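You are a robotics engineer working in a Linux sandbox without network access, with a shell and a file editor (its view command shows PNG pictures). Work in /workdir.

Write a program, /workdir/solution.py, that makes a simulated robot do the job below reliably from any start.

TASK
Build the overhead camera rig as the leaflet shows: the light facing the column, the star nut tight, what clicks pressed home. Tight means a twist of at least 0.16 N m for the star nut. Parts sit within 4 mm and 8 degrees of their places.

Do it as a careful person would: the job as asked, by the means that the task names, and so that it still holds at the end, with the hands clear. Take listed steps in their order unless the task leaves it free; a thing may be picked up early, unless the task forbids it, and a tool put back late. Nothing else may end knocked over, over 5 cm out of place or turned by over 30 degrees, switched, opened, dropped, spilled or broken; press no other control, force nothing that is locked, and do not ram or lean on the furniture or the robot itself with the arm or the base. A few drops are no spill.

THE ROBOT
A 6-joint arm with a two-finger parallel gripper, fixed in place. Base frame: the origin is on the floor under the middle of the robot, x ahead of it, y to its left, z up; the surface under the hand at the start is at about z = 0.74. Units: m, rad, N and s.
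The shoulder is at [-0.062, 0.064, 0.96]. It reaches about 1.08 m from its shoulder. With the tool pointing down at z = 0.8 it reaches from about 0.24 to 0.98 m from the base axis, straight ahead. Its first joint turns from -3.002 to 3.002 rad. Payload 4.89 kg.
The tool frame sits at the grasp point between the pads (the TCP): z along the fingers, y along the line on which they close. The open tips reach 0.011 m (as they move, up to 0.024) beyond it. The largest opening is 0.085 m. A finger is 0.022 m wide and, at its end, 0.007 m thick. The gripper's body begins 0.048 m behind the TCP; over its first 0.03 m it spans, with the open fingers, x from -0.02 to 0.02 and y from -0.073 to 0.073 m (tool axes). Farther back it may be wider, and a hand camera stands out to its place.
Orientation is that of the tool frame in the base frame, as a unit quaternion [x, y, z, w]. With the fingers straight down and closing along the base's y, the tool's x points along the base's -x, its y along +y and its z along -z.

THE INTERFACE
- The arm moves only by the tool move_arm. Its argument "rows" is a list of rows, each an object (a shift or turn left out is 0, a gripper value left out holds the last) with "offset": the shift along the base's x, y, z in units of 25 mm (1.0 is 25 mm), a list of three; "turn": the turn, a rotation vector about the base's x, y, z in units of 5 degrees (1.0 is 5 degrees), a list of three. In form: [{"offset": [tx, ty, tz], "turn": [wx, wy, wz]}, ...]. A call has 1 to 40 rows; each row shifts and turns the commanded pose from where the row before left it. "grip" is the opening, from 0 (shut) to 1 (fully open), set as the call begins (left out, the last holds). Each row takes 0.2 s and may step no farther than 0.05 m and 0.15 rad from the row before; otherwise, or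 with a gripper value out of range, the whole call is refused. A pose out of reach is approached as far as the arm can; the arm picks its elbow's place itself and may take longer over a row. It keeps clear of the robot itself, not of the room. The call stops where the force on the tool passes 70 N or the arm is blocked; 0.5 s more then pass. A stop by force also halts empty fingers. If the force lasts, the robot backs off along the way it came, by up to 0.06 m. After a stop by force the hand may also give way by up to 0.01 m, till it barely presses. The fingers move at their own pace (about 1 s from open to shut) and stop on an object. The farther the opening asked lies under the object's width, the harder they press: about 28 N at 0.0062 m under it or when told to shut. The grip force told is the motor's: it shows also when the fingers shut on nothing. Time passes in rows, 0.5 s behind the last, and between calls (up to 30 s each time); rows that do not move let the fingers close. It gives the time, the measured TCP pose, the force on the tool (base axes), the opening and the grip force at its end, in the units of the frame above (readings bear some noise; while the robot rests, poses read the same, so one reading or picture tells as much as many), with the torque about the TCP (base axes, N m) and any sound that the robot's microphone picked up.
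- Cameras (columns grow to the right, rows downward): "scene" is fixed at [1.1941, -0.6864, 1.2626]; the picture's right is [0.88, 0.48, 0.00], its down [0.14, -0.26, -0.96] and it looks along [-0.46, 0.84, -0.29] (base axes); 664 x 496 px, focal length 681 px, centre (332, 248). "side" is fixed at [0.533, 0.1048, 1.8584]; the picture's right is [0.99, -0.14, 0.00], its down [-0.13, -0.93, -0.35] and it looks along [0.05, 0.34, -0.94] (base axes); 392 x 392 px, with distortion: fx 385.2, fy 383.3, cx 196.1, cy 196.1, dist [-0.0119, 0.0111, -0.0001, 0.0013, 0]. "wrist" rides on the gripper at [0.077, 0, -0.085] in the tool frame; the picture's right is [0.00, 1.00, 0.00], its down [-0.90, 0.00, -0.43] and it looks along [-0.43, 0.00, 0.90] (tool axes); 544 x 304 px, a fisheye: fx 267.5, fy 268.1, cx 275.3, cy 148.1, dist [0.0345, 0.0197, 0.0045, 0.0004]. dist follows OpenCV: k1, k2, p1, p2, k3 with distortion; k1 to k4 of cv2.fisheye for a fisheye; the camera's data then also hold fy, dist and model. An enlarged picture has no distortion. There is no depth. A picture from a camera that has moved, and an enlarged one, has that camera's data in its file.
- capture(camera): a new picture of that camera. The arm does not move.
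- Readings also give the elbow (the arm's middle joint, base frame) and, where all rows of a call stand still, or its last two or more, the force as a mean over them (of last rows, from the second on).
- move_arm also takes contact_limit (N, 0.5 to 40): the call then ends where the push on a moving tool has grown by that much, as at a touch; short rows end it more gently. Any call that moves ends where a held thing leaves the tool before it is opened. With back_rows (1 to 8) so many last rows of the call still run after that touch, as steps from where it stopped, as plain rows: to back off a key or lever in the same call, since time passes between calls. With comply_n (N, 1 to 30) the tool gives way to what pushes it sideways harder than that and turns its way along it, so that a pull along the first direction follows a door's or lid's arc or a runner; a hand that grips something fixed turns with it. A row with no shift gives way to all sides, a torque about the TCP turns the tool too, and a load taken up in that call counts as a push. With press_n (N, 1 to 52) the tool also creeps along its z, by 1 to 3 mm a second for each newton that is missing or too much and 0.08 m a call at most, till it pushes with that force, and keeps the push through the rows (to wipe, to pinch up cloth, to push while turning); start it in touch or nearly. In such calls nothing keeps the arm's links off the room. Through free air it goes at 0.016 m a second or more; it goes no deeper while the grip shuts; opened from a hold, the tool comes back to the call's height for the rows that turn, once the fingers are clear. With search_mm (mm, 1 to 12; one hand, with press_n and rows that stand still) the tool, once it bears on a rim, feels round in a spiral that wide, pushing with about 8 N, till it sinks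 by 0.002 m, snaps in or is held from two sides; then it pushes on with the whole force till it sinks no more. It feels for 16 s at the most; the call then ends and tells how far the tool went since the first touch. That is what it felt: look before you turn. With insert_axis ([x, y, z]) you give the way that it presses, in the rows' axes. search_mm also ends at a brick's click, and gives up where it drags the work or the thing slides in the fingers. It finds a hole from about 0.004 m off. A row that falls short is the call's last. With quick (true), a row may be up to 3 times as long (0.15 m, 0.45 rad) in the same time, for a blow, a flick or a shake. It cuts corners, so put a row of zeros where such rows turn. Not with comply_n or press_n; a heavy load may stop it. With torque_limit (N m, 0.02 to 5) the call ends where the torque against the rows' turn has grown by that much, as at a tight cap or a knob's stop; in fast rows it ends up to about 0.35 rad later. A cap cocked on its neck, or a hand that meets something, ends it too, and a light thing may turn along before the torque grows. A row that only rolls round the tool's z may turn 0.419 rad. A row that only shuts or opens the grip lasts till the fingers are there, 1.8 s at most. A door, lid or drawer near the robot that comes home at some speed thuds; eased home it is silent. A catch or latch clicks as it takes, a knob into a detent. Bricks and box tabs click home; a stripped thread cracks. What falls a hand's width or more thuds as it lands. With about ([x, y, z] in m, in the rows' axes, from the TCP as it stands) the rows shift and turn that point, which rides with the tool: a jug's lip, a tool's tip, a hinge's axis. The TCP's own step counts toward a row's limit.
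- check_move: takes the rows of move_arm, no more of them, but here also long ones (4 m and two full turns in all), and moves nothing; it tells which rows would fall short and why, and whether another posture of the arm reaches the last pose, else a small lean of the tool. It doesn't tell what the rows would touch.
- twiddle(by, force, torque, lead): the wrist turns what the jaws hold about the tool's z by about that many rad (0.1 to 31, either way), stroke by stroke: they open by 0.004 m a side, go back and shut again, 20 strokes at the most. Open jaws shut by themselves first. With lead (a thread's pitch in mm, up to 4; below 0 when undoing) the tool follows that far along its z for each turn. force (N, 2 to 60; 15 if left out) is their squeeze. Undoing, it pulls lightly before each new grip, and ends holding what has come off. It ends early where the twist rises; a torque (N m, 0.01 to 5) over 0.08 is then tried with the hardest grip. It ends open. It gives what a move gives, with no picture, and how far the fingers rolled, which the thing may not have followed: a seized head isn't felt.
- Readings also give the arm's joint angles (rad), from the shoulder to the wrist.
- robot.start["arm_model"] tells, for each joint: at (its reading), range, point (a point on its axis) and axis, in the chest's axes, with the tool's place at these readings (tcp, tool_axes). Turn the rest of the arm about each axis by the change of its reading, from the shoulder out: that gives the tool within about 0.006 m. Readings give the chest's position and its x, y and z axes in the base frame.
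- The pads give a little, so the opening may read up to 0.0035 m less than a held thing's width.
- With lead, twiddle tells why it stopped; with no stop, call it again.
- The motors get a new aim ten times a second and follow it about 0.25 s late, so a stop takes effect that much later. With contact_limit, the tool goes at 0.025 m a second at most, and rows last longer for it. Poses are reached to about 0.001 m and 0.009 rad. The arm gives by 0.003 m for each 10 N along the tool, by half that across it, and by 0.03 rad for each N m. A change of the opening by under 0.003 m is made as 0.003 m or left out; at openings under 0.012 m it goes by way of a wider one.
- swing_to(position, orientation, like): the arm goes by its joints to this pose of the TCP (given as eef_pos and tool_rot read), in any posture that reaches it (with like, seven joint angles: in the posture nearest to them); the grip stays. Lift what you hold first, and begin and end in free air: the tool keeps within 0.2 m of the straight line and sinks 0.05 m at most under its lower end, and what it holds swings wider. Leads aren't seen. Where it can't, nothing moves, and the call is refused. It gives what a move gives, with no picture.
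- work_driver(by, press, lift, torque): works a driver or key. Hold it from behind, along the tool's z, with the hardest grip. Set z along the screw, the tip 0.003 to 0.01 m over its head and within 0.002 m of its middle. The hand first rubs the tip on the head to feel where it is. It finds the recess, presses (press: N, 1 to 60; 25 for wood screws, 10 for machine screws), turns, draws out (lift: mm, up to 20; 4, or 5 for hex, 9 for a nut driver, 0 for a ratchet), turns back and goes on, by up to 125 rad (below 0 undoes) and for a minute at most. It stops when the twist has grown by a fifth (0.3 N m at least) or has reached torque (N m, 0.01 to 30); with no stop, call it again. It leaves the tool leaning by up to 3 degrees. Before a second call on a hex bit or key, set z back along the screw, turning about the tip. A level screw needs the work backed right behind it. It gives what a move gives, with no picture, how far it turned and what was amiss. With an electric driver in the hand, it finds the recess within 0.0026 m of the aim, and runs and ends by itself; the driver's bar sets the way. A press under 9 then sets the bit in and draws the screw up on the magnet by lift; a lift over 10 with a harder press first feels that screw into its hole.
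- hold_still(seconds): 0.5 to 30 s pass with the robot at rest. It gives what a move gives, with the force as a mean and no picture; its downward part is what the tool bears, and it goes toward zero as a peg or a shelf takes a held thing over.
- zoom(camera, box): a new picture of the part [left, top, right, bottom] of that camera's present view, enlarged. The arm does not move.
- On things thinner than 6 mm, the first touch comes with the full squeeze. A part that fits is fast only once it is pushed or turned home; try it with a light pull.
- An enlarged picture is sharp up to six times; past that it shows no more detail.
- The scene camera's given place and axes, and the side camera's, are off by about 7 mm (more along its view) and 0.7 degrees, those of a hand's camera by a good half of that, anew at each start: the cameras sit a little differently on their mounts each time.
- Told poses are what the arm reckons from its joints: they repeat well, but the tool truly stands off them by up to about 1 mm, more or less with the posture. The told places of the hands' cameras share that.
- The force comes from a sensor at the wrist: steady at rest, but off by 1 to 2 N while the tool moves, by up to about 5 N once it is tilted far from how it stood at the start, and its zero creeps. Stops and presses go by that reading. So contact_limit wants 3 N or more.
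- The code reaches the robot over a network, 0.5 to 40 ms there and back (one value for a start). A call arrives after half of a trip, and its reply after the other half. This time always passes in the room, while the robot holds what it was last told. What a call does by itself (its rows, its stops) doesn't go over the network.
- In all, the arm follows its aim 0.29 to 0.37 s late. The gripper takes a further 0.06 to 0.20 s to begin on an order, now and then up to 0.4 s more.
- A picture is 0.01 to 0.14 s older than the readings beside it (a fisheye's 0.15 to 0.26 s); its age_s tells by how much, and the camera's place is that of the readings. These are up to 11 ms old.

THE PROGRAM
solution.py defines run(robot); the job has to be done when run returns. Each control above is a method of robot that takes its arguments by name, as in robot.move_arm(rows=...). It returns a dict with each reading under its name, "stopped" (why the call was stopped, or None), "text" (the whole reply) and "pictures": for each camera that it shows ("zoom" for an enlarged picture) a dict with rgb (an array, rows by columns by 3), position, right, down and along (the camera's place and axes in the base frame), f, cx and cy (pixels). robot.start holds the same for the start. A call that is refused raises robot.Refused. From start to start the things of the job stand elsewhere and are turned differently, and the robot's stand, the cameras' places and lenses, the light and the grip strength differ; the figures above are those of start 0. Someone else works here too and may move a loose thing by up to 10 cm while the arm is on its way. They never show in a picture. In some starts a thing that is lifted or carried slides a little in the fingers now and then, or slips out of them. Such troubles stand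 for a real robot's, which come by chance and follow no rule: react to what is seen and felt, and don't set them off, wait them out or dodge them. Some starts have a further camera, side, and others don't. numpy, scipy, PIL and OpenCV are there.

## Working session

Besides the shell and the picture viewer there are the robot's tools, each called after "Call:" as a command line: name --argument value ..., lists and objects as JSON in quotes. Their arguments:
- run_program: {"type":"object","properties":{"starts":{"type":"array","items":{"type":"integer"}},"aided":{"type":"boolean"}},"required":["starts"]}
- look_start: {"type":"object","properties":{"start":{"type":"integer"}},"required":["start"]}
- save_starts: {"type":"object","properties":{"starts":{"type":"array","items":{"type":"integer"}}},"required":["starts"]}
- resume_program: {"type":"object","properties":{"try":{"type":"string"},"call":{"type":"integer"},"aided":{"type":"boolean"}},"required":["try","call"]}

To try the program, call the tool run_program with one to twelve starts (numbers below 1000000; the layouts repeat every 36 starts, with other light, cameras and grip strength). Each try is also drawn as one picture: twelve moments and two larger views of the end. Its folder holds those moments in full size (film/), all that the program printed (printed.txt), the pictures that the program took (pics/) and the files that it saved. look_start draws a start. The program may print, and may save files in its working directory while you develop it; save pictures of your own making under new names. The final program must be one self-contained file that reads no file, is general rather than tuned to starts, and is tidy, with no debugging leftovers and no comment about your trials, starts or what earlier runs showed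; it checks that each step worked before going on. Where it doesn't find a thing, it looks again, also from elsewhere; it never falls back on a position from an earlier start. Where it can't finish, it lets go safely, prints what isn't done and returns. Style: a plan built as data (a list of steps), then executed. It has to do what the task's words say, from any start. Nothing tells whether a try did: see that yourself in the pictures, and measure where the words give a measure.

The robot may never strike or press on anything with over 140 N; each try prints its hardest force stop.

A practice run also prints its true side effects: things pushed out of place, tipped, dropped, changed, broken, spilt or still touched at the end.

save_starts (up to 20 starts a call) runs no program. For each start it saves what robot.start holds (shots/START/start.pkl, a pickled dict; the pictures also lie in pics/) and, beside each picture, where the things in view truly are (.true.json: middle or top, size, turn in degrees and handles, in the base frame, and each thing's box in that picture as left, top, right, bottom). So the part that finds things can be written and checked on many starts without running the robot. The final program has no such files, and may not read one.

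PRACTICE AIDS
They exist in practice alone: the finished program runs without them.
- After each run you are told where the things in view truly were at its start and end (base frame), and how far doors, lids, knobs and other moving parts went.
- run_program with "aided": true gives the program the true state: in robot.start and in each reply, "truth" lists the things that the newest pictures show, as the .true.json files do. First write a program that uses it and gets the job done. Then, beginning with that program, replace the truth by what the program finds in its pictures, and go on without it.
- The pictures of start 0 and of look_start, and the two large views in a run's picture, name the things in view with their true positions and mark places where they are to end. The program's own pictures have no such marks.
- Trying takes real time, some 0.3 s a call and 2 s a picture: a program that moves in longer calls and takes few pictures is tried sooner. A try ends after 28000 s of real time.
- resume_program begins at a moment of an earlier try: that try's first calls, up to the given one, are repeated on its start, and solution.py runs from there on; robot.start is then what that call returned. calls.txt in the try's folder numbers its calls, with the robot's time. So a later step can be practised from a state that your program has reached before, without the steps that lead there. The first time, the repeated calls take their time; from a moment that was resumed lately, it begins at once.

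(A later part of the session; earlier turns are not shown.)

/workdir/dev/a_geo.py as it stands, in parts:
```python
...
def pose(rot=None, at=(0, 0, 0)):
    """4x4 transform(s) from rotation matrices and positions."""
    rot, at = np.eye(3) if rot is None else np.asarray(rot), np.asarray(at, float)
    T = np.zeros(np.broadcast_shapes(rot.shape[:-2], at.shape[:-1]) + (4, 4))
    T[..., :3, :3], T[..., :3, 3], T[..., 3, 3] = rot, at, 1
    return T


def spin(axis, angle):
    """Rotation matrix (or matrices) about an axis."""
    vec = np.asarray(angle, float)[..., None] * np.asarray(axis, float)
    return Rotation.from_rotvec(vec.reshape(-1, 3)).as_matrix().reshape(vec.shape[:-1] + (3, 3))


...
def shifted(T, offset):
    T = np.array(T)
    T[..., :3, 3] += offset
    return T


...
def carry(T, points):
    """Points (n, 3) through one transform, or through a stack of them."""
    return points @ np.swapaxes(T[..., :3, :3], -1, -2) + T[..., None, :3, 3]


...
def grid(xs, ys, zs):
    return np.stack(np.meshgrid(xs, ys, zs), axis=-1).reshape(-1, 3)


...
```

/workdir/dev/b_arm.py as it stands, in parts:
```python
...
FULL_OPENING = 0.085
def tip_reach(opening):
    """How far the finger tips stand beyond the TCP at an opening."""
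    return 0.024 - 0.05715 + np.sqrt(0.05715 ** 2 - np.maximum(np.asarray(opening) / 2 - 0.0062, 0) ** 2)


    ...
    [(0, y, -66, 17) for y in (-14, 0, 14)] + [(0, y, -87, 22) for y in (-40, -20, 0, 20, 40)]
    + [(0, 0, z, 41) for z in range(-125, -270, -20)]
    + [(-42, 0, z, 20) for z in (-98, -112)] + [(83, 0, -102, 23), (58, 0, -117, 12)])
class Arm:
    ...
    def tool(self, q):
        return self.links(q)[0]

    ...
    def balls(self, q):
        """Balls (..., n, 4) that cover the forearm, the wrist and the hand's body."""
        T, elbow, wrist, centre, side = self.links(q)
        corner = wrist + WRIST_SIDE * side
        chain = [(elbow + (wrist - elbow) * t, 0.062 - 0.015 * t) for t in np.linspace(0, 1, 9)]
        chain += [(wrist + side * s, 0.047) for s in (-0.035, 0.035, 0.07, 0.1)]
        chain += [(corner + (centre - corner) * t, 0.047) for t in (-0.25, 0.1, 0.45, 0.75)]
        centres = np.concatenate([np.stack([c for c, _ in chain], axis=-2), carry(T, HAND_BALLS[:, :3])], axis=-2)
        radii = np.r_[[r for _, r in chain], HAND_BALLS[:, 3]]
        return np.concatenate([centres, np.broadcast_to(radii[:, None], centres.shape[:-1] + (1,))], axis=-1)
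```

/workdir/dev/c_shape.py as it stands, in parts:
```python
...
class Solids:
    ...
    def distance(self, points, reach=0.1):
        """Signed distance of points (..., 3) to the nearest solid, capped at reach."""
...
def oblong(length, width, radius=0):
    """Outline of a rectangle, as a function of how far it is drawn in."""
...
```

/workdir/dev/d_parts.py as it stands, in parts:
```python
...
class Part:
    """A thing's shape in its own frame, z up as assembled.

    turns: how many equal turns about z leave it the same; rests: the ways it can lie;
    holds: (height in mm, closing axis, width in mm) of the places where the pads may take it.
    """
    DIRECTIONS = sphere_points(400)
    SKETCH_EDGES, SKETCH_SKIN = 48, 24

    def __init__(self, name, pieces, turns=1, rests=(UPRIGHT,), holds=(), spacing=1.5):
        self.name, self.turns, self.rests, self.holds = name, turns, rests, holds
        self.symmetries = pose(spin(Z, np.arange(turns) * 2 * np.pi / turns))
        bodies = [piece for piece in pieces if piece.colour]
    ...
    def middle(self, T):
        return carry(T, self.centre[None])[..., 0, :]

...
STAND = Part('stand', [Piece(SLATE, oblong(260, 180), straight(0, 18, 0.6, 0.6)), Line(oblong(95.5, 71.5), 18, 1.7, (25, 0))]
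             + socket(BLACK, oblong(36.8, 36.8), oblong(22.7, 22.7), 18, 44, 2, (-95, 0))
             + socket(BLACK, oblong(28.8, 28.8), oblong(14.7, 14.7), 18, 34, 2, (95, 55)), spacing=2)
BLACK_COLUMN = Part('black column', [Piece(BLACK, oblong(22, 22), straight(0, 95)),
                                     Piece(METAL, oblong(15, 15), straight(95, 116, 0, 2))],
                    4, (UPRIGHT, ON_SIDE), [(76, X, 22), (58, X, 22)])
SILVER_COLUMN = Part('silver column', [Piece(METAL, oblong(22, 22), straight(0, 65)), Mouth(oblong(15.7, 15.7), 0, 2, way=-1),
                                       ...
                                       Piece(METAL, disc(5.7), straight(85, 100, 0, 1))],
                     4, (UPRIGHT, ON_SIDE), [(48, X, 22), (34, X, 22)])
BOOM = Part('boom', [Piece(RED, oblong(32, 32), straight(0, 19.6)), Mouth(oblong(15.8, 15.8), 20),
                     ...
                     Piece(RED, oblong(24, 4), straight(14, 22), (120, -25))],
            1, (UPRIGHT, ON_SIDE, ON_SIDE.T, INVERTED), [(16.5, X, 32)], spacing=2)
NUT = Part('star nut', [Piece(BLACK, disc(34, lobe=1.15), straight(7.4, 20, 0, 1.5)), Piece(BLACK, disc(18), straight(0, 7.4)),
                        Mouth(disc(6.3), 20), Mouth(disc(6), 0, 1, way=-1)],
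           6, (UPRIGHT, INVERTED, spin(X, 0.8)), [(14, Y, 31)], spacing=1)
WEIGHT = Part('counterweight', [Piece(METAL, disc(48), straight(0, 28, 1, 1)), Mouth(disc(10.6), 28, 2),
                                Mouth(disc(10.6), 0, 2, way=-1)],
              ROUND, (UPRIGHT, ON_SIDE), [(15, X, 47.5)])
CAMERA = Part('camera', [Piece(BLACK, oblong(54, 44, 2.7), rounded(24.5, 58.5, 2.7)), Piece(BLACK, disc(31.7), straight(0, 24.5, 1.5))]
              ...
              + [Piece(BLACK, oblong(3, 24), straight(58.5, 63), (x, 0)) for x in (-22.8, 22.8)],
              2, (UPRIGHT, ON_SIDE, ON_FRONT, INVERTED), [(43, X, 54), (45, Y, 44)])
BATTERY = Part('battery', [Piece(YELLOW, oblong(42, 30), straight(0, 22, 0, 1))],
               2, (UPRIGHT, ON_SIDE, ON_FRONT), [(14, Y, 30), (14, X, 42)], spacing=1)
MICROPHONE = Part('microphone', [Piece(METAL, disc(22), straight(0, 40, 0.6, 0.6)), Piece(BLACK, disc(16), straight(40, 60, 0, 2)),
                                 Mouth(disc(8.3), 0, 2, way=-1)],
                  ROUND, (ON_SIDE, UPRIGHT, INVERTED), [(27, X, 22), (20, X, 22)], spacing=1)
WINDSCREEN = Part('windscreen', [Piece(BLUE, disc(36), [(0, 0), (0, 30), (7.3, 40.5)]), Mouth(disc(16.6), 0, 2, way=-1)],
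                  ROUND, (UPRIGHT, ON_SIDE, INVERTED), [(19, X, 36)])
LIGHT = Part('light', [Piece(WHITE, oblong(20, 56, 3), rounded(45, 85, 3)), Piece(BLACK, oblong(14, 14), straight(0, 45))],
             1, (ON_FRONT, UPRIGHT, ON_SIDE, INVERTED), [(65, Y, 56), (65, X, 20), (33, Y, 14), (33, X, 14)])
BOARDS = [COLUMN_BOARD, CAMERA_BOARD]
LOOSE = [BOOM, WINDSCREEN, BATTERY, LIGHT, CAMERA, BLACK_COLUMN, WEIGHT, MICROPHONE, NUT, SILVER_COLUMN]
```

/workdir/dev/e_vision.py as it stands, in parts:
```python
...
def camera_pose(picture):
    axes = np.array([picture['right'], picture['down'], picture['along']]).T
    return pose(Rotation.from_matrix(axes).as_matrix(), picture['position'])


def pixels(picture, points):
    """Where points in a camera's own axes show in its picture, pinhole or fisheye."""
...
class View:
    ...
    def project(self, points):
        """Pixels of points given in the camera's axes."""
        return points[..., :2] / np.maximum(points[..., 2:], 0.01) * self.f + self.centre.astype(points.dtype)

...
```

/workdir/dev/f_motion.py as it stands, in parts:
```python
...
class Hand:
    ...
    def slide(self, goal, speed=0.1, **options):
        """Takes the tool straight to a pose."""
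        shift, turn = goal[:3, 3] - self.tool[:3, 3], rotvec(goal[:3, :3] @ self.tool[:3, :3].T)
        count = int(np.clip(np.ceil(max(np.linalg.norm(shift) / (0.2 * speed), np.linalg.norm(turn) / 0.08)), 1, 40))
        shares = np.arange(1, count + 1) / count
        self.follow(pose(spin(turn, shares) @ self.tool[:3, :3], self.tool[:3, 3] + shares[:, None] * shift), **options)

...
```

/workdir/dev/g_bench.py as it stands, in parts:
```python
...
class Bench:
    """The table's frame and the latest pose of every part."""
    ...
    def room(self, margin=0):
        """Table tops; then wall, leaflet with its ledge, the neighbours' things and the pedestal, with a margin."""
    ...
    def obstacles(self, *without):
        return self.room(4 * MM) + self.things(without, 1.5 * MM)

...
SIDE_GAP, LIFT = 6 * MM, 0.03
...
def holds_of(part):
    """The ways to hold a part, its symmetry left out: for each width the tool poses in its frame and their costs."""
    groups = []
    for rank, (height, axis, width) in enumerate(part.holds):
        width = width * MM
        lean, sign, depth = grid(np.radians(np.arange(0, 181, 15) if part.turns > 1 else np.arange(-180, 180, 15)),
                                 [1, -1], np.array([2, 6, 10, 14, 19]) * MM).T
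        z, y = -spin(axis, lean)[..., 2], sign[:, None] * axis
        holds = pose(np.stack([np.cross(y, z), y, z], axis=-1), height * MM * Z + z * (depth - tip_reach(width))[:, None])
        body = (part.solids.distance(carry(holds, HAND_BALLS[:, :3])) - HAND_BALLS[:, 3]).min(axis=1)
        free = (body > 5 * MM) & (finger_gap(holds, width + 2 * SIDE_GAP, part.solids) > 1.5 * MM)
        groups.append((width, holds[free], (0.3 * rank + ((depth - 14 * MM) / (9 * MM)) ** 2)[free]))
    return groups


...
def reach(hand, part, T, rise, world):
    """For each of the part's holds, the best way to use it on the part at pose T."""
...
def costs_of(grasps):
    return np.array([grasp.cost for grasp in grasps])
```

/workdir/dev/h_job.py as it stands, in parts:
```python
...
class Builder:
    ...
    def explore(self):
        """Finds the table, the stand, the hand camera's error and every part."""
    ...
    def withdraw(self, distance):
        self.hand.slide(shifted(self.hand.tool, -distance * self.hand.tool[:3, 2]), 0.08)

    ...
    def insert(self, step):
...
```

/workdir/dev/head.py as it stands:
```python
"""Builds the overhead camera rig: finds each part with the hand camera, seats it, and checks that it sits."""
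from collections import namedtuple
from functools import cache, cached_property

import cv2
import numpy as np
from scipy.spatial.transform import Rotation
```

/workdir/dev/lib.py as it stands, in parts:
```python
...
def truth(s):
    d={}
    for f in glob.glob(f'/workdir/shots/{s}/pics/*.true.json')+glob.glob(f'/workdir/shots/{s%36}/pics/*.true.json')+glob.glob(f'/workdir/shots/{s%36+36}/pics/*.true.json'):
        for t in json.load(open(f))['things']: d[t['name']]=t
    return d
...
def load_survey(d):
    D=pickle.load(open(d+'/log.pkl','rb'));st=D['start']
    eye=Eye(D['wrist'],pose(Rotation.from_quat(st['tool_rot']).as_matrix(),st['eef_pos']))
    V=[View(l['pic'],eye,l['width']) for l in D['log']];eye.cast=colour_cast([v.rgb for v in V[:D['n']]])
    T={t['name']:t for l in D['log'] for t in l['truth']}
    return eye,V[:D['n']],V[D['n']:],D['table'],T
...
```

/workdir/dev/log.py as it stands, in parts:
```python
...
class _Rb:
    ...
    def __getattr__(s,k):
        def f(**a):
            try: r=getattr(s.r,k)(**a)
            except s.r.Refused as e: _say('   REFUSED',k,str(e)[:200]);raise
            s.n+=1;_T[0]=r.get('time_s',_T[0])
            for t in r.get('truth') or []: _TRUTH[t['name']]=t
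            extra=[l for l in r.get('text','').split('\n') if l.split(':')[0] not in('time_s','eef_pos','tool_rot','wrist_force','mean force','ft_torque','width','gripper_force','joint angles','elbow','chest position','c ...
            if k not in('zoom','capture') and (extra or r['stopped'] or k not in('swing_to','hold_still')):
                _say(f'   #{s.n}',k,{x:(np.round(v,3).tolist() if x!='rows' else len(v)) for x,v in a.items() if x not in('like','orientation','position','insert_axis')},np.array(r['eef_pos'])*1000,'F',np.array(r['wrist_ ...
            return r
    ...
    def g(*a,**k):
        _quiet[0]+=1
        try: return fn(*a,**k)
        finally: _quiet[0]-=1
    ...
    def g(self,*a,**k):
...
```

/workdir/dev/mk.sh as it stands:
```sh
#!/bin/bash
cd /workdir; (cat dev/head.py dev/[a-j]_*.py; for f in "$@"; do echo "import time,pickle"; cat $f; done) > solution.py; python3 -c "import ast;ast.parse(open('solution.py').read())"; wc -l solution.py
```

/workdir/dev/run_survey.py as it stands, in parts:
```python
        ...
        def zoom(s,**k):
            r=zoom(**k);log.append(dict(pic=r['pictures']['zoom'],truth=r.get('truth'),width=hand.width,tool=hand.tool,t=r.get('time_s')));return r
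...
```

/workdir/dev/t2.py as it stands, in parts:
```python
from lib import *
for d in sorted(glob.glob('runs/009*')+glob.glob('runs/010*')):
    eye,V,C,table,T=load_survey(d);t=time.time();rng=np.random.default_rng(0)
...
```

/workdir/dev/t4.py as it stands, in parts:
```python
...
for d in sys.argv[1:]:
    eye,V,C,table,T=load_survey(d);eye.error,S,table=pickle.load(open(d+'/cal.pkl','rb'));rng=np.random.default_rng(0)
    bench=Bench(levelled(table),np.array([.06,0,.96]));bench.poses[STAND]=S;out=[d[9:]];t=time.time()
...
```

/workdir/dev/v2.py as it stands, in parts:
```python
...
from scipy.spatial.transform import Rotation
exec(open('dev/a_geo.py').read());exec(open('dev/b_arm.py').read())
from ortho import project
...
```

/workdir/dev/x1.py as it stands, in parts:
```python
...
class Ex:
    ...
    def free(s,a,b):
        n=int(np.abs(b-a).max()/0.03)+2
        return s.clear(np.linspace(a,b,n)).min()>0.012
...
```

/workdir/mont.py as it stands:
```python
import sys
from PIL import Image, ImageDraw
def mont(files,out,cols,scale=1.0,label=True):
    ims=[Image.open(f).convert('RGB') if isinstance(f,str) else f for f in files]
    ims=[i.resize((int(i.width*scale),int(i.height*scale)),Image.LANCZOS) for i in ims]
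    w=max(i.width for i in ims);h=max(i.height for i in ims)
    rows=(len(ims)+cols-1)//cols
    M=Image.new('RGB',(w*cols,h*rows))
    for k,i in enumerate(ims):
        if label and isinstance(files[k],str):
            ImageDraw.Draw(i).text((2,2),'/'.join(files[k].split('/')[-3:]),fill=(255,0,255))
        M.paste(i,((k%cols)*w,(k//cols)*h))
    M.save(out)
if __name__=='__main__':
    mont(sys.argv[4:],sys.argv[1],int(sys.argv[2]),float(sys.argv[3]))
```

```bash
cd /workdir && cat > dev/q.py <<'E'
from lib import *
for s in range(20):
    T=truth(s)
    if 'leaflet' not in T: print(s,'no leaflet');continue
    L=T['leaflet'];R=spin(Z,np.radians(L['yaw']));o=np.array(L['centre'])
    def f(n):
        if n not in T: return '-'
        p=(np.array(T[n]['centre'])-o)@R;return f"({p[0]*1e3:.0f},{p[1]*1e3:.0f},{T[n]['centre'][2]*1e3-740:.0f}|{(T[n]['yaw']-L['yaw']+180)%360-180:.0f}"+(f"/{T[n]['tilt']}" if T[n]['tilt']>3 else '')+')'
    print(s,f"L{L['yaw']:.0f} d{o@R[:,1]*1e3:.0f}",' '.join(n.split()[-1][:4]+f(n) for n in ('slate stand','red boom','star nut','counterweight','small camera','battery pack','microphone','foam windscreen','video light')))
E
python3 dev/q.py
```

```text
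0 no leaflet
1 no leaflet
2 L-45 d824 stan(-21,-109,22|5) boom(-439,-170,35|-164/4) nut(-425,-19,18|15) coun(-315,-23,22|58) came(257,-252,39|11) pack(245,-156,19|2) micr(71,-279,11|-17/90) wind(472,-194,18|-52/90) ligh(390,-60,19|89/96)
3 L-45 d875 stan(-6,-125,22|4) boom(-375,-238,35|6) nut(-392,-84,18|116) coun(-234,-148,22|19) came(500,-67,22|-90/90) pack(64,-274,11|174) micr(333,-233,19|121/90) wind(266,-1,20|156) ligh(193,-211,18|102/90)
4 L-45 d824 stan(6,-97,22|-3) boom(-276,-204,35|-1) nut(-260,-124,18|-132) coun(-383,-91,22|-173) came(296,-4,31|-177) pack(235,-296,16|-128/13) micr(-47,-244,11|116/90) wind(366,-226,28|64) ligh(334,-145,18|170/90)
5 L-45 d875 stan(-49,-164,22|96) boom(-315,-242,35|2) nut(-288,-23,10|60) coun(-392,-144,22|44) came(202,-228,39|-168) pack(369,-139,19|-172) micr(332,-239,19|-141/90) wind(134,-156,20|70) ligh(313,-56,18|-150/90)
6 L-45 d925 stan(-24,-119,22|-3) boom(-402,-224,35|5) nut(-49,-272,10|154) coun(-438,-103,22|-111) came(286,-182,39|-92) pack(396,-175,19|-75) micr(332,-33,14|91/102) wind(429,-20,20|-99) ligh(127,-284,10|-44/90)
7 no leaflet
8 L-45 d824 stan(-11,-218,22|-175) boom(-303,-202,35|-1) nut(-97,-77,10|130) coun(-439,-93,19|0/14) came(276,-57,39|149) pack(107,-69,11|-13) micr(291,-139,19|113/90) wind(262,-185,28|-6) ligh(387,-73,18|120/90)
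9 no leaflet
10 L-45 d825 stan(20,-123,22|4) boom(-257,-228,35|-2) nut(-392,-22,10|112) coun(-93,-265,14|101) came(37,-272,31|41) pack(321,-17,11|90) micr(254,-241,19|-23/90) wind(408,-2,20|25) ligh(405,-161,20|0/97)
11 L-45 d875 stan(21,-115,22|-8) boom(-302,-257,35|12) nut(-117,-261,10|-152) coun(-403,-144,22|-48) came(68,-273,31|68) pack(439,-185,16|31/12) micr(301,-1,11|-170/90) wind(432,-261,25|166/19) ligh(182,-286,19|178/98)
12 no leaflet
13 L-45 d875 stan(3,-184,22|171) boom(-320,-262,35|-10) nut(-327,-21,10|-119) coun(-257,-160,22|-158) came(474,-72,31|91) pack(288,-89,19|-52) micr(221,-247,19|-175/90) wind(305,-164,28|61) ligh(192,-201,18|-106/90)
14 no leaflet
15 L-45 d875 stan(-0,-105,22|6) boom(-366,-194,35|-22) nut(-16,-262,10|158) coun(-102,-256,14|-109) came(167,-175,28|96/62) pack(402,-265,19|69) micr(63,-258,11|122/90) wind(247,-19,20|71) ligh(457,-33,13|17/83)
16 L-45 d824 stan(6,-125,22|0) boom(-319,-233,35|0) nut(-277,-18,13|50/42) coun(-99,-273,14|114) came(270,-110,39|13) pack(76,-269,11|162) micr(282,-43,19|106/90) wind(303,4,20|-84) ligh(360,-40,18|74/90)
17 L-135 d725 stan(2,-159,22|-126) boom(-332,-258,35|19) nut(-356,-146,18|-79) coun(-372,-10,14|164) came(359,-11,31|74) pack(286,-208,19|147) micr(332,-63,19|132/90) wind(370,-235,28|55) ligh(434,-58,18|59/90)
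18 no leaflet
19 L-45 d825 stan(6,-115,22|3) boom(-422,-233,35|-34) nut(-16,-257,10|-85) coun(-211,-165,22|100) came(395,-264,39|53) pack(269,-277,19|-128) micr(412,-103,19|-21/90) wind(236,-132,28|-40) ligh(375,-13,12|84/84)
```

```bash
cd /workdir && cat > dev/q.py <<'E'
from lib import *
D=pickle.load(open('runs/013_start0/log.pkl','rb'));arm=Arm(D['start']);PART={p.name:p for p in LOOSE+BOARDS+[STAND]}
q=np.array([0.99,1.15,0.86,2.3,1.4,-0.21]);B=arm.balls(q);bench=Bench(D['table'],arm.base)
print(arm.tool(q)[:3,3]);Ti=inv(D['table'])
for b in B[:18]: print(carry(Ti,b[None,:3])[0]/MM,round(b[3]/MM),'room',(bench.room().distance(b[None,:3],0.3)-b[3])/MM,'boom',(BOOM.solids.at(D['poses']['boom']).distance(b[None,:3],0.3)-b[3])/MM, b[:3])
E
python3 dev/q.py; ls runs/013_start0/film; grep -n "leant" runs/013_start0/log.txt | cut -c1-60
```

```text
[0.41 0.85 0.77]
[-151.1  -502.27  393.61] 62 room [238.] boom [238.] [0.27 0.32 1.13]
[-160.06 -458.83  372.77] 60 room [239.88] boom [239.88] [0.3  0.36 1.11]
[-169.02 -415.4   351.94] 58 room [241.75] boom [241.75] [0.32 0.4  1.09]
[-177.98 -371.96  331.1 ] 56 room [243.62] boom [243.62] [0.35 0.44 1.07]
[-186.93 -328.53  310.26] 54 room [245.5] boom [199.08] [0.37 0.47 1.05]
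[-195.89 -285.09  289.43] 53 room [215.53] boom [152.15] [0.39 0.51 1.03]
[-204.85 -241.66  268.59] 51 room [169.24] boom [105.31] [0.42 0.55 1.01]
[-213.81 -198.22  247.76] 49 room [122.95] boom [58.72] [0.44 0.58 0.99]
[-222.77 -154.79  226.92] 47 room [76.67] boom [12.84] [0.47 0.62 0.97]
[-188.49 -147.72  226.92] 47 room [70.44] boom [13.25] [0.5  0.6  0.97]
[-257.04 -161.86  226.92] 47 room [84.1] boom [23.48] [0.44 0.64 0.97]
[-291.32 -168.93  226.92] 47 room [98.71] boom [43.25] [0.41 0.66 0.97]
[-320.71 -174.99  226.92] 47 room [116.25] boom [64.93] [0.38 0.68 0.97]
[-349.17 -205.32  219.77] 47 room [153.24] boom [103.] [0.34 0.67 0.96]
[-355.94 -172.47  229.78] 47 room [135.38] boom [89.37] [0.36 0.7  0.97]
[-362.71 -139.62  239.79] 47 room [112.62] boom [82.47] [0.38 0.73 0.98]
[-368.52 -111.47  248.37] 47 room [84.47] boom [82.49] [0.39 0.75 0.99]
[-400.16  -39.36   87.92] 17 room [42.36] boom [152.4] [0.42 0.83 0.83]
00_0s.png
01_31s.png
02_86s.png
03_113s.png
04_142s.png
05_180s.png
06_214s.png
07_269s.png
08_421s.png
09_582s.png
10_720s.png
11_875s.png
170: 557.7    #245 move_arm {'rows': 5, 'contact_limit': 10}
171: 559.6    #246 move_arm {'rows': 1, 'grip': 0.0} [412.3 
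172: 560.9    #247 move_arm {'rows': 3} [412.5 854.4 801.6] 
```

```bash
cd /workdir && cat > solution.py <<'E'
import numpy as np,pickle
def run(robot):
    r=robot.capture(camera='scene');print(robot.start['joint angles'],robot.start['eef_pos'])
    p=r['pictures']['scene']
    z=robot.zoom(camera='scene',box=[200,60,420,280])
    try: s=robot.capture(camera='side')['pictures']['side']
    except Exception: s=None
    pickle.dump((p,z['pictures']['zoom'],s,robot.start['joint angles']),open('p.pkl','wb'))
E
```

```text
(no output)
```

Call:
resume_program --try "runs/013_start0" --call 245

```text
start 0: the program ran to its end; ended at 558 s after 3 calls; force stops 0; side effects: rig boom is still touched; picture: runs/015_start0/film.png
truly, at the start (base frame, m): slate stand middle [0.654, 0.507, 0.762], turned -53.0 degrees; red boom middle [0.347, 0.618, 0.775], turned -45.0 degrees; counterweight middle [0.413, 0.858, 0.759], turned -167.0 degrees; small camera middle [0.902, 0.201, 0.779], turned -141.0 degrees; black column middle [0.425, 0.766, 0.806], turned -45.0 degrees; silver column middle [0.496, 0.695, 0.798], turned -45.0 degrees; star nut middle [0.395, 0.73, 0.758], turned 91.0 degrees; battery pack middle [0.75, 0.294, 0.759], turned 9.0 degrees; microphone middle [0.696, 0.269, 0.754], turned 138.0 degrees; foam windscreen middle [0.863, 0.117, 0.768], turned -106.0 degrees; video light middle [0.752, 0.136, 0.75], turned -108.0 degrees; column board middle [0.404, 0.674, 0.748], turned -45.0 degrees; gas cartridge middle [-0.042, 0.759, 0.774], turned -45.0 degrees; cartridge rest middle [-0.04, 0.762, 0.748], turned -45.0 degrees
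truly, at the end (base frame, m): slate stand middle [0.654, 0.508, 0.763], turned -53.0 degrees; red boom middle [0.574, 0.613, 0.944], turned 129.0 degrees; counterweight middle [0.413, 0.858, 0.759], turned -167.0 degrees; small camera middle [0.902, 0.201, 0.779], turned -141.0 degrees; black column middle [0.596, 0.584, 0.816], turned -51.0 degrees; silver column middle [0.596, 0.586, 0.904], turned 39.0 degrees; star nut middle [0.595, 0.586, 0.949], turned 82.0 degrees; battery pack middle [0.75, 0.294, 0.759], turned 9.0 degrees; microphone middle [0.696, 0.269, 0.754], turned 138.0 degrees; foam windscreen middle [0.863, 0.117, 0.768], turned -106.0 degrees; video light middle [0.752, 0.136, 0.75], turned -108.0 degrees; column board middle [0.404, 0.674, 0.748], turned -45.0 degrees
[0.991, 1.136, 0.0, 0.86, 2.304, 1.41, -0.19] [0.4127, 0.8557, 0.7801]
```

```bash
cd /workdir && cat > dev/q.py <<'E'
from lib import *
D=pickle.load(open('runs/013_start0/log.pkl','rb'));arm=Arm(D['start'])
p,z,s,q=pickle.load(open('runs/015_start0/p.pkl','rb'));B=arm.balls(np.delete(q,2));ims=[]
for pic,k in((z,1),(s,1.4)):
    if pic is None: continue
    im=cv2.resize(pic['rgb'],None,fx=k,fy=k);c=carry(inv(camera_pose(pic)),B[:,:3])
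    for u,r in zip(pixels(pic,c),B[:,3]*pic['f']/c[:,2]): cv2.circle(im,(int(u[0]*k),int(u[1]*k)),int(r*k),(0,255,0),1)
    ims.append(Image.fromarray(im))
mont(ims,'/tmp/m.png',2)
E
python3 dev/q.py
```

```text
(no output)
```

View /tmp/m.png

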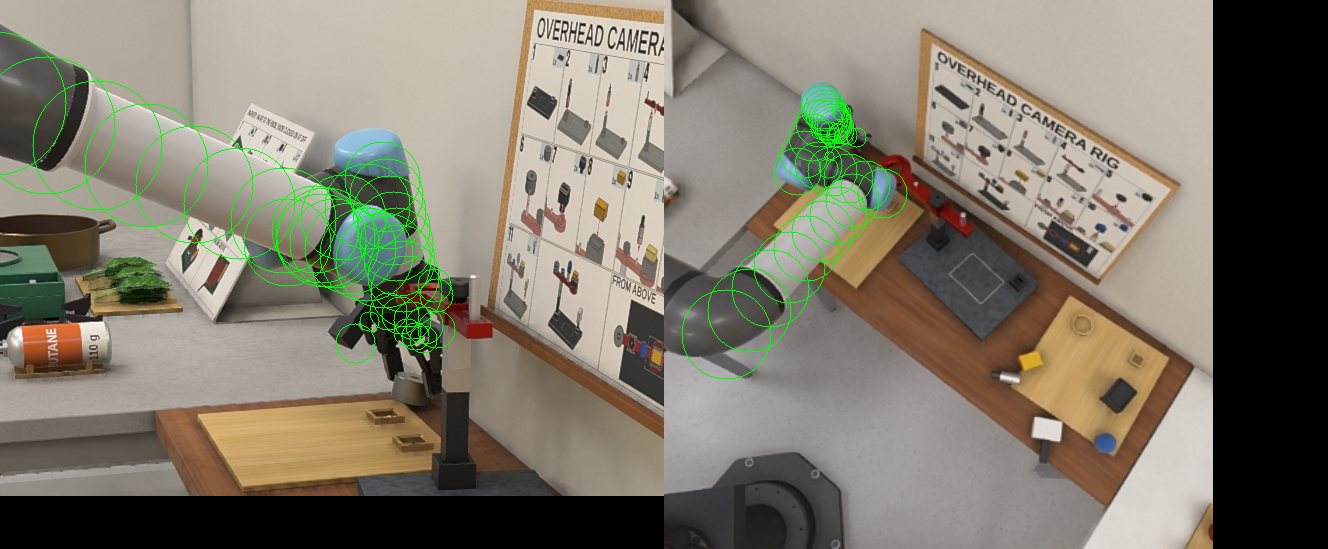

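```bash
cd /workdir && cat > dev/q.py <<'E'
from lib import *
ims=[]
for d in sorted(glob.glob('runs/009*')+glob.glob('runs/010*')):
    eye,V,C,table,T=load_survey(d);eye.error,S,table=pickle.load(open(d+'/cal.pkl','rb'))
    for n in('video light','battery pack'):
        c=np.array(T[n]['centre']);u=[v.project(carry(inv(v.camera),c[None]))[0] for v in V];k=np.argmin([np.abs(x-(272,230)).max() for x in u])
        im=Image.fromarray(V[k].rgb).crop((int(u[k][0]-55),int(u[k][1]-55),int(u[k][0]+55),int(u[k][1]+55))).resize((165,165));a=np.array(im);cv2.putText(a,d[14:],(2,14),0,0.5,(255,0,255),1);ims.append(Image.fromarray(a))
mont(ims[0::2]+ims[1::2],'/tmp/m.png',7)
E
python3 dev/q.py
```

```text
(no output)
```

View /tmp/m.png

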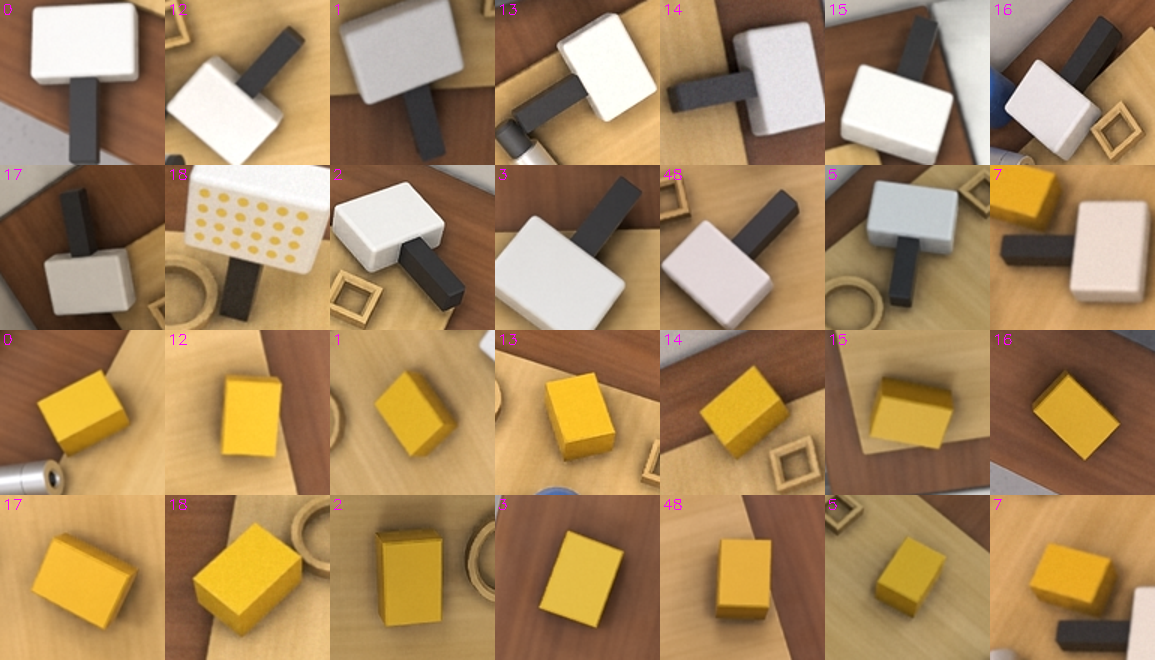

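```bash
cd /workdir && python3 - <<'E'
p='dev/d_parts.py';s=open(p).read()
s=s.replace("holds: (height in mm, closing axis, width in mm) of the places where the pads may take it.","holds: (middle in mm, closing axis, width in mm) of the places where the pads may take it, the best first.")
s=s.replace("[(76, X, 22), (58, X, 22)]","[(76 * Z, X, 22), (58 * Z, X, 22)]").replace("[(48, X, 22), (34, X, 22)]","[(48 * Z, X, 22), (34 * Z, X, 22)]")
s=s.replace("[(16.5, X, 32)]","[(10 * Z, Y, 32), (16.5 * Z, X, 32), ((33, 0, 7), Y, 24)]").replace("[(14, Y, 31)]","[(14 * Z, Y, 33), (10 * Z, Z, 20)]")
s=s.replace("[(15, X, 47.5)]","[(15 * Z, X, 47.5), (14 * Z, Z, 28)]").replace("[(43, X, 54), (45, Y, 44)]","[(43 * Z, X, 54), (45 * Z, Y, 44), (31.5 * Z, Z, 60)]")
s=s.replace("[(14, Y, 30), (14, X, 42)]","[(14 * Z, Y, 30), (14 * Z, X, 42), (11 * Z, Z, 22)]").replace("[(27, X, 22), (20, X, 22)]","[(27 * Z, X, 22), (20 * Z, X, 22), (30 * Z, Z, 60)]")
s=s.replace("[(19, X, 36)]","[(19 * Z, X, 36), (20 * Z, Z, 40)]").replace("[(65, Y, 56), (65, X, 20), (33, Y, 14), (33, X, 14)]","[(65 * Z, X, 20), (65 * Z, Y, 56), (31 * Z, Y, 14), (31 * Z, X, 14)]")
s=s.replace("oblong(14.7, 14.7), 18, 34, 2, (95, 55)), spacing=2)","""oblong(14.7, 14.7), 18, 34, 2, (95, 55)),
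             holds=[(at, axis, width) for at, width in (((-95, 0, 35), 36.8), ((95, 55, 29), 28.8)) for axis in (X, Y)], spacing=2)""")
open(p,'w').write(s)
p='dev/g_bench.py';s=open(p).read()
a=s.index("    for rank, (height, axis, width)");b=s.index("        body = (part.solids")
s=s[:a]+"""    for rank, (middle, axis, width) in enumerate(part.holds):
        width, around = width * MM, 360 // part.turns if axis is Z else 360 if part.turns == 1 else 181
        lean, sign, depth = grid(np.radians(np.arange(0, around, 15)), [1, -1], np.array([2, 6, 10, 14, 19]) * MM).T
        z, y = spin(axis, lean) @ (-X if axis is Z else -Z), sign[:, None] * axis
        holds = pose(np.stack([np.cross(y, z), y, z], axis=-1), np.multiply(middle, MM) + z * (depth - tip_reach(width))[:, None])
"""+s[b:]
s=s.replace("groups.append((width,","groups += free.any() * [(width,").replace("** 2)[free]))","** 2)[free])]")
s=s.replace("free.any() * [","int(free.any()) * [")
open(p,'w').write(s)
p='dev/b_arm.py';s=open(p).read()
s=s.replace("[(0, 0, z, 41) for z in range(-125, -270, -20)]","[(0, 0, z, 41) for z in range(-125, -200, -20)] + [(0, 0, z, 52) for z in range(-210, -280, -20)]")
s=s.replace("0.062 - 0.015 * t)","0.07 - 0.012 * t)").replace("chain += [(wrist + side * s, 0.047) for s in (-0.035, 0.035, 0.07, 0.1)]","chain += [(wrist + side * s, 0.058) for s in (-0.035, 0.035, 0.07, 0.1)]").replace("* t, 0.047) for t in (-0.25,","* t, 0.055) for t in (-0.3,")
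open(p,'w').write(s)
E
cat > dev/x2.py <<'E'
def run(robot):
    b=Builder(robot);hand,bench=b.hand,b.bench
    b.explore()
    T0=bench.poses[STAND];world=bench.obstacles(STAND)
    t=bench.table;loc=inv(t)@T0
    deg={5:-25,7:-35}.get(int(round(np.degrees(np.arctan2(loc[1,0],loc[0,0]))/90))*-1+6,0)
    goal=t@shifted(pose(spin(Z,np.radians(deg))@loc[:3,:3],loc[:3,3]),(0,-0.06,0))
    picks=reach(hand,STAND,T0,0,world);c=costs_of(picks)+costs_of(reach(hand,STAND,goal,0,world));g=picks[c.argmin()]
    print(deg,c.min(),g.hold[:3,2].round(2),g.hold[:3,3].round(3))
    hand.grip(g.width+2*SIDE_GAP);tool=T0@g.hold
    b.go(shifted(tool,-g.back*tool[:3,2]),g.q,bench.obstacles())
    hand.slide(tool,0.05,contact_limit=10);hand.grip(0)
    grip=inv(hand.tool)@T0
    for k in range(1,7):
        u=k/6;mid=pose(spin(Z,np.radians(deg)*u)@T0[:3,:3],T0[:3,3]+u*(goal[:3,3]-T0[:3,3]))
        hand.slide(mid@inv(grip),0.02,contact_limit=40)
    hand.grip(g.width+2*SIDE_GAP);b.withdraw(g.back);hand.grip(FULL_OPENING)
    print('goal',STAND.middle(goal).round(3),np.degrees(np.arctan2(goal[1,0],goal[0,0])).round())
E
python3 - <<'E'
s=open('/workdir/dev/log.py').read()
open('/workdir/dev/log.py','w').write(s.replace("{x:(np.round(v,3).tolist() if x!='rows' else len(v))","{x:(np.round(v,3).tolist() if x!='rows' else len(v))"))
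E
python3 - <<'E'
import sys;sys.path.insert(0,'/workdir/dev')
from lib import *
for p in LOOSE+[STAND]: print(p.name,[(round(w*1e3),len(h)) for w,h,c in holds_of(p)])
E
dev/mk.sh dev/x2.py dev/log.py
```

```text
boom [(32, 129), (32, 2), (24, 121)]
windscreen [(36, 130), (40, 10)]
battery [(30, 130), (42, 130), (22, 120)]
light [(20, 216), (56, 210), (14, 70), (14, 184)]
camera [(54, 128), (44, 128), (60, 120)]
black column [(22, 110), (22, 108)]
counterweight [(48, 130), (28, 10)]
microphone [(22, 130), (22, 130), (60, 10)]
star nut [(33, 130), (20, 40)]
silver column [(22, 126), (22, 114)]
stand [(37, 80), (37, 80), (29, 29), (29, 29)]
1481 solution.py
```

Call:
run_program --starts '[4,5,7]' --aided true

```text
start 4: the program ran to its end; ended at 100 s after 54 calls; force stops 0; side effects: none; picture: runs/016_start4/film.png
truly, at the start (base frame, m): slate stand middle [0.635, 0.394, 0.762], turned -48.0 degrees; red boom middle [0.359, 0.518, 0.775], turned -46.0 degrees; counterweight middle [0.364, 0.674, 0.762], turned 142.0 degrees; small camera middle [0.905, 0.255, 0.771], turned 138.0 degrees; black column middle [0.441, 0.664, 0.806], turned -46.0 degrees; silver column middle [0.51, 0.592, 0.798], turned -46.0 degrees; star nut middle [0.427, 0.563, 0.758], turned -177.0 degrees; battery pack middle [0.656, 0.091, 0.756], turned -173.0 degrees; microphone middle [0.493, 0.328, 0.751], turned 71.0 degrees; foam windscreen middle [0.798, 0.048, 0.768], turned 19.0 degrees; video light middle [0.833, 0.128, 0.758], turned 125.0 degrees; column board middle [0.417, 0.573, 0.748], turned -46.0 degrees; leaflet middle [0.699, 0.467, 1.05], turned -45.0 degrees
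truly, at the end (base frame, m): slate stand middle [0.6, 0.358, 0.762], turned -44.0 degrees; red boom middle [0.359, 0.518, 0.775], turned -46.0 degrees; counterweight middle [0.364, 0.674, 0.762], turned 142.0 degrees; small camera middle [0.905, 0.255, 0.771], turned 138.0 degrees; black column middle [0.441, 0.664, 0.806], turned -46.0 degrees; silver column middle [0.51, 0.592, 0.798], turned -46.0 degrees; star nut middle [0.427, 0.563, 0.758], turned -177.0 degrees; battery pack middle [0.656, 0.091, 0.756], turned -173.0 degrees; microphone middle [0.482, 0.312, 0.751], turned 135.0 degrees; foam windscreen middle [0.798, 0.048, 0.768], turned 19.0 degrees; video light middle [0.833, 0.128, 0.758], turned 125.0 degrees; column board middle [0.417, 0.573, 0.748], turned -46.0 degrees; leaflet middle [0.699, 0.467, 1.05], turned -45.0 degrees; camera board middle [0.796, 0.14, 0.748], turned -45.0 degrees
0 1.509854798127062 [ 0.    0.26 -0.97] [-0.1  -0.    0.05]
goal [0.59 0.35 0.76] -48.0
cpu 37

start 5: the program ran to its end; ended at 93 s after 50 calls; force stops 0; side effects: none; picture: runs/016_start5/film.png
truly, at the start (base frame, m): slate stand middle [0.583, 0.422, 0.762], turned 51.0 degrees; red boom middle [0.34, 0.555, 0.775], turned -43.0 degrees; counterweight middle [0.355, 0.678, 0.762], turned -1.0 degrees; small camera middle [0.715, 0.199, 0.779], turned 147.0 degrees; black column middle [0.412, 0.706, 0.806], turned -43.0 degrees; silver column middle [0.486, 0.638, 0.798], turned -43.0 degrees; star nut middle [0.514, 0.691, 0.75], turned 15.0 degrees; battery pack middle [0.897, 0.144, 0.759], turned 143.0 degrees; microphone middle [0.8, 0.099, 0.759], turned 174.0 degrees; foam windscreen middle [0.719, 0.298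, 0.76], turned 25.0 degrees; video light middle [0.916, 0.242, 0.758], turned 165.0 degrees
truly, at the end (base frame, m): slate stand middle [0.534, 0.388, 0.762], turned 34.0 degrees; red boom middle [0.34, 0.555, 0.775], turned -43.0 degrees; counterweight middle [0.355, 0.678, 0.762], turned -1.0 degrees; small camera middle [0.715, 0.199, 0.779], turned 147.0 degrees; black column middle [0.412, 0.706, 0.806], turned -43.0 degrees; silver column middle [0.486, 0.638, 0.798], turned -43.0 degrees; star nut middle [0.514, 0.691, 0.75], turned 15.0 degrees; battery pack middle [0.897, 0.144, 0.759], turned 143.0 degrees; microphone middle [0.8, 0.099, 0.759], turned 174.0 degrees; foam windscreen middle [0.719, 0.298, 0.76], turned 25.0 degrees; video light middle [0.916, 0.242, 0.758], turned 165.0 degrees; column board middle [0.395, 0.614, 0.748], turned -43.0 degrees; leaflet middle [0.734, 0.503, 1.05], turned -45.0 degrees; camera board middle [0.86, 0.188, 0.748], turned -50.0 degrees
-25 0.2659390903668455 [ 0.  0. -1.] [-0.1   0.    0.04]
goal [0.54 0.38 0.76] 26.0
cpu 36

start 7: the program ran to its end; ended at 101 s after 52 calls; force stops 0; side effects: none; picture: runs/016_start7/film.png
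truly, at the start (base frame, m): slate stand middle [0.534, 0.553, 0.762], turned -127.0 degrees; red boom middle [0.184, 0.871, 0.772], turned -128.0 degrees; counterweight middle [0.454, 0.693, 0.754], turned -169.0 degrees; small camera middle [0.857, 0.194, 0.762], turned -16.0 degrees; black column middle [0.319, 0.872, 0.806], turned -45.0 degrees; silver column middle [0.39, 0.801, 0.798], turned -45.0 degrees; star nut middle [0.414, 0.865, 0.75], turned 123.0 degrees; battery pack middle [0.735, 0.371, 0.759], turned -39.0 degrees; microphone middle [0.674, 0.309, 0.759], turned -97.0 degrees; foam windscreen middle [0.899, 0.305, 0.76], turned 107.0 degrees; video light middle [0.756, 0.323, 0.758], turned 161.0 degrees; wooden post middle [0.768, -0.128, 0.768], turned -45.0 degrees; dome nut middle [0.814, -0.082, 0.758], turned -45.0 degrees; lemon oil bottle middle [0.874, -0.022, 0.806], turned -45.0 degrees; chilli oil bottle middle [0.934, 0.038, 0.806], turned -45.0 degrees; wooden post middle [0.824, -0.185, 0.768], turned -45.0 degrees
truly, at the end (base frame, m): slate stand middle [0.491, 0.51, 0.762], turned -161.0 degrees; red boom middle [0.184, 0.871, 0.772], turned -128.0 degrees; counterweight middle [0.454, 0.693, 0.754], turned -169.0 degrees; small camera middle [0.857, 0.194, 0.762], turned -16.0 degrees; black column middle [0.319, 0.872, 0.806], turned -45.0 degrees; silver column middle [0.39, 0.801, 0.798], turned -45.0 degrees; star nut middle [0.414, 0.865, 0.75], turned 123.0 degrees; battery pack middle [0.735, 0.371, 0.759], turned -39.0 degrees; microphone middle [0.674, 0.309, 0.759], turned -97.0 degrees; foam windscreen middle [0.899, 0.305, 0.76], turned 107.0 degrees; video light middle [0.756, 0.323, 0.758], turned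 161.0 degrees; camera board middle [0.731, 0.369, 0.748], turned -45.0 degrees; column board middle [0.298, 0.78, 0.748], turned -45.0 degrees; leaflet middle [0.628, 0.679, 1.05], turned -45.0 degrees
-35 1.2867576366449598 [ 0.  0. -1.] [0.1  0.06 0.04]
goal [0.49 0.51 0.76] -162.0
cpu 37
```

```bash
cd /workdir && for s in 4 5 7; do grep contact_limit runs/016_start$s/log.txt | cut -c1-170; echo; done
```

```text
  86.4    #44 move_arm {'rows': 4, 'contact_limit': 10} [568.1 462.7 786.6] F [ 0.1 -0.4  0.7] M [0.05, 0.02, -0.01] w 0.0492 0.2  
  89.7    #46 move_arm {'rows': 3, 'contact_limit': 40} [563.  458.7 786.4] F [6.8 6.3 0.3] M [-0.12, 0.09, 0.42] w 0.0368 41.4  
  91.1    #47 move_arm {'rows': 4, 'contact_limit': 40} [553.2 449.1 786.6] F [7.7 7.9 0.8] M [0.47, -0.11, 1.36] w 0.0372 42.1  
  92.4    #48 move_arm {'rows': 3, 'contact_limit': 40} [546.4 441.3 786.6] F [ 5.1 10.   0.4] M [0.2, 0.13, 1.26] w 0.038 41.0  
  93.6    #49 move_arm {'rows': 3, 'contact_limit': 40} [541.  434.7 786.8] F [7.3 9.8 0.5] M [0.59, 0.18, 1.36] w 0.0384 41.9  
  94.8    #50 move_arm {'rows': 3, 'contact_limit': 40} [533.2 425.7 786.9] F [7.4 6.8 0.4] M [0.88, 0.36, 1.11] w 0.0384 41.6  
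  96.1    #51 move_arm {'rows': 3, 'contact_limit': 40} [526.4 419.8 786.9] F [8.6 8.2 0.3] M [-0.23, 0.04, 0.97] w 0.0388 41.5  

  79.4    #40 move_arm {'rows': 4, 'contact_limit': 10} [523.5 347.9 783.4] F [-0.3 -0.1  0.4] M [0.02, -0.03, 0.01] w 0.0493 0.1  
  82.7    #42 move_arm {'rows': 4, 'contact_limit': 40} [514.  347.7 783.9] F [ 8.7  5.4 -0.3] M [0.11, 0.29, 0.65] w 0.0371 25.8  
  84.1    #43 move_arm {'rows': 4, 'contact_limit': 40} [500.2 343.9 783.8] F [10.7  7.2  0.3] M [0.19, -0.05, 0.57] w 0.0374 25.8  
  85.5    #44 move_arm {'rows': 4, 'contact_limit': 40} [487.6 341.2 784.1] F [10.1  7.9  0.1] M [0.28, -0.52, 0.68] w 0.0385 26.1  
  86.7    #45 move_arm {'rows': 3, 'contact_limit': 40} [476.4 339.6 784. ] F [12.1  5.5 -0.2] M [0.11, -0.08, 0.71] w 0.0389 25.6  
  87.9    #46 move_arm {'rows': 3, 'contact_limit': 40} [466.1 338.5 784.5] F [12.9  5.   2.7] M [0.12, -0.61, 0.71] w 0.04 25.0  
  89.1    #47 move_arm {'rows': 3, 'contact_limit': 40} [455.6 337.1 783.9] F [14.1  0.7  3.1] M [0.05, -0.06, 0.75] w 0.04 25.6  

  84.7    #42 move_arm {'rows': 4, 'contact_limit': 10} [518.7 445.2 782.4] F [-0.4  0.4 -0.3] M [-0.06, -0.05, 0.01] w 0.0408 0.1  
  87.6    #44 move_arm {'rows': 5, 'contact_limit': 40} [502.1 441.4 782.5] F [ 6.   7.2 -0.5] M [-0.06, 0.6, 0.46] w 0.0288 40.8  
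  89.3    #45 move_arm {'rows': 5, 'contact_limit': 40} [483.5 436.7 782.9] F [ 4.9  6.8 -0.1] M [0.18, -0.49, 0.84] w 0.0288 40.7  
  91.0    #46 move_arm {'rows': 5, 'contact_limit': 40} [467.7 433.3 783.1] F [8.7 6.4 1.2] M [-0.06, 0.35, 0.88] w 0.0295 40.9  
  92.6    #47 move_arm {'rows': 5, 'contact_limit': 40} [449.2 431.8 782.9] F [7.9 4.5 3.6] M [0.03, -0.47, 1.1] w 0.0295 40.9  
  94.3    #48 move_arm {'rows': 5, 'contact_limit': 40} [433.4 430.3 782.6] F [6.9 4.8 0.7] M [-0.06, -0.6, 0.77] w 0.0295 40.7  
  96.0    #49 move_arm {'rows': 5, 'contact_limit': 40} [418.1 429.3 782.6] F [ 9.9 -1.8  1.9] M [-0.03, 0.1, 0.78] w 0.0293 40.4  
```

```bash
cd /workdir && ls runs; ls runs/002_start0/pics runs/003*/pics | head -40; ls *.png /tmp/*.png 2>/dev/null | head -30
```

```text
002_start0
003_start6
004_start0
005_start4
006_start4
007_start18
007_start4
009_start0
009_start12
010_start1
010_start13
010_start14
010_start15
010_start16
010_start17
010_start18
010_start2
010_start3
010_start48
010_start5
010_start7
011_start0
011_start2
011_start4
012_start0
012_start4
013_start0
013_start4
014_start0
015_start0
016_start4
016_start5
016_start7
runs/002_start0/pics:
000_scene.json
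000_scene.png
000_side.json
000_side.png
000_wrist.json
000_wrist.png
001_zoom.json
001_zoom.png
002_zoom.json
002_zoom.png
003_zoom.json
003_zoom.png
004_zoom.json
004_zoom.png
005_zoom.json
005_zoom.png
006_zoom.json
006_zoom.png
007_zoom.json
007_zoom.png
008_zoom.json
008_zoom.png
009_zoom.json
009_zoom.png
010_zoom.json
010_zoom.png
011_zoom.json
011_zoom.png

runs/003_start6/pics:
000_scene.json
000_scene.png
000_side.json
000_side.png
000_wrist.json
000_wrist.png
001_zoom.json
001_zoom.png
002_zoom.json
/tmp/m.png
/tmp/m0.png
/tmp/m1.png
/tmp/m2.png
/tmp/m3.png
/tmp/m4.png
/tmp/m5.png
```

```bash
cd /workdir && python3 mont.py /tmp/m.png 8 0.25 $(ls runs/002_start0/pics/*zoom.png | head -16) $(ls runs/003_start6/pics/*zoom.png | head -16)
```

```text
(no output)
```

View /tmp/m.png

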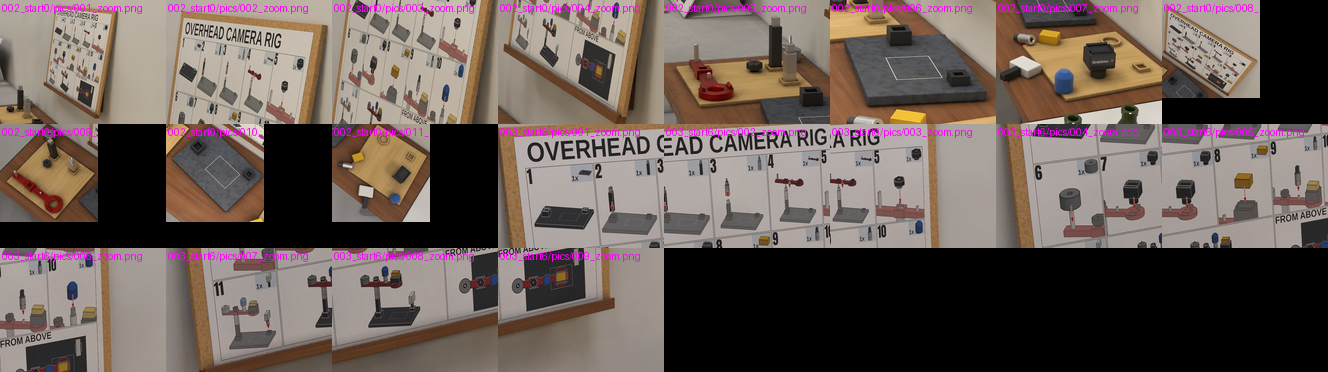

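```bash
cd /workdir && ls runs/004_start0/pics/*zoom.png | wc -l; python3 mont.py /tmp/m.png 2 1 runs/003_start6/pics/00{4,5,6,8}_zoom.png
```

```text
7
```

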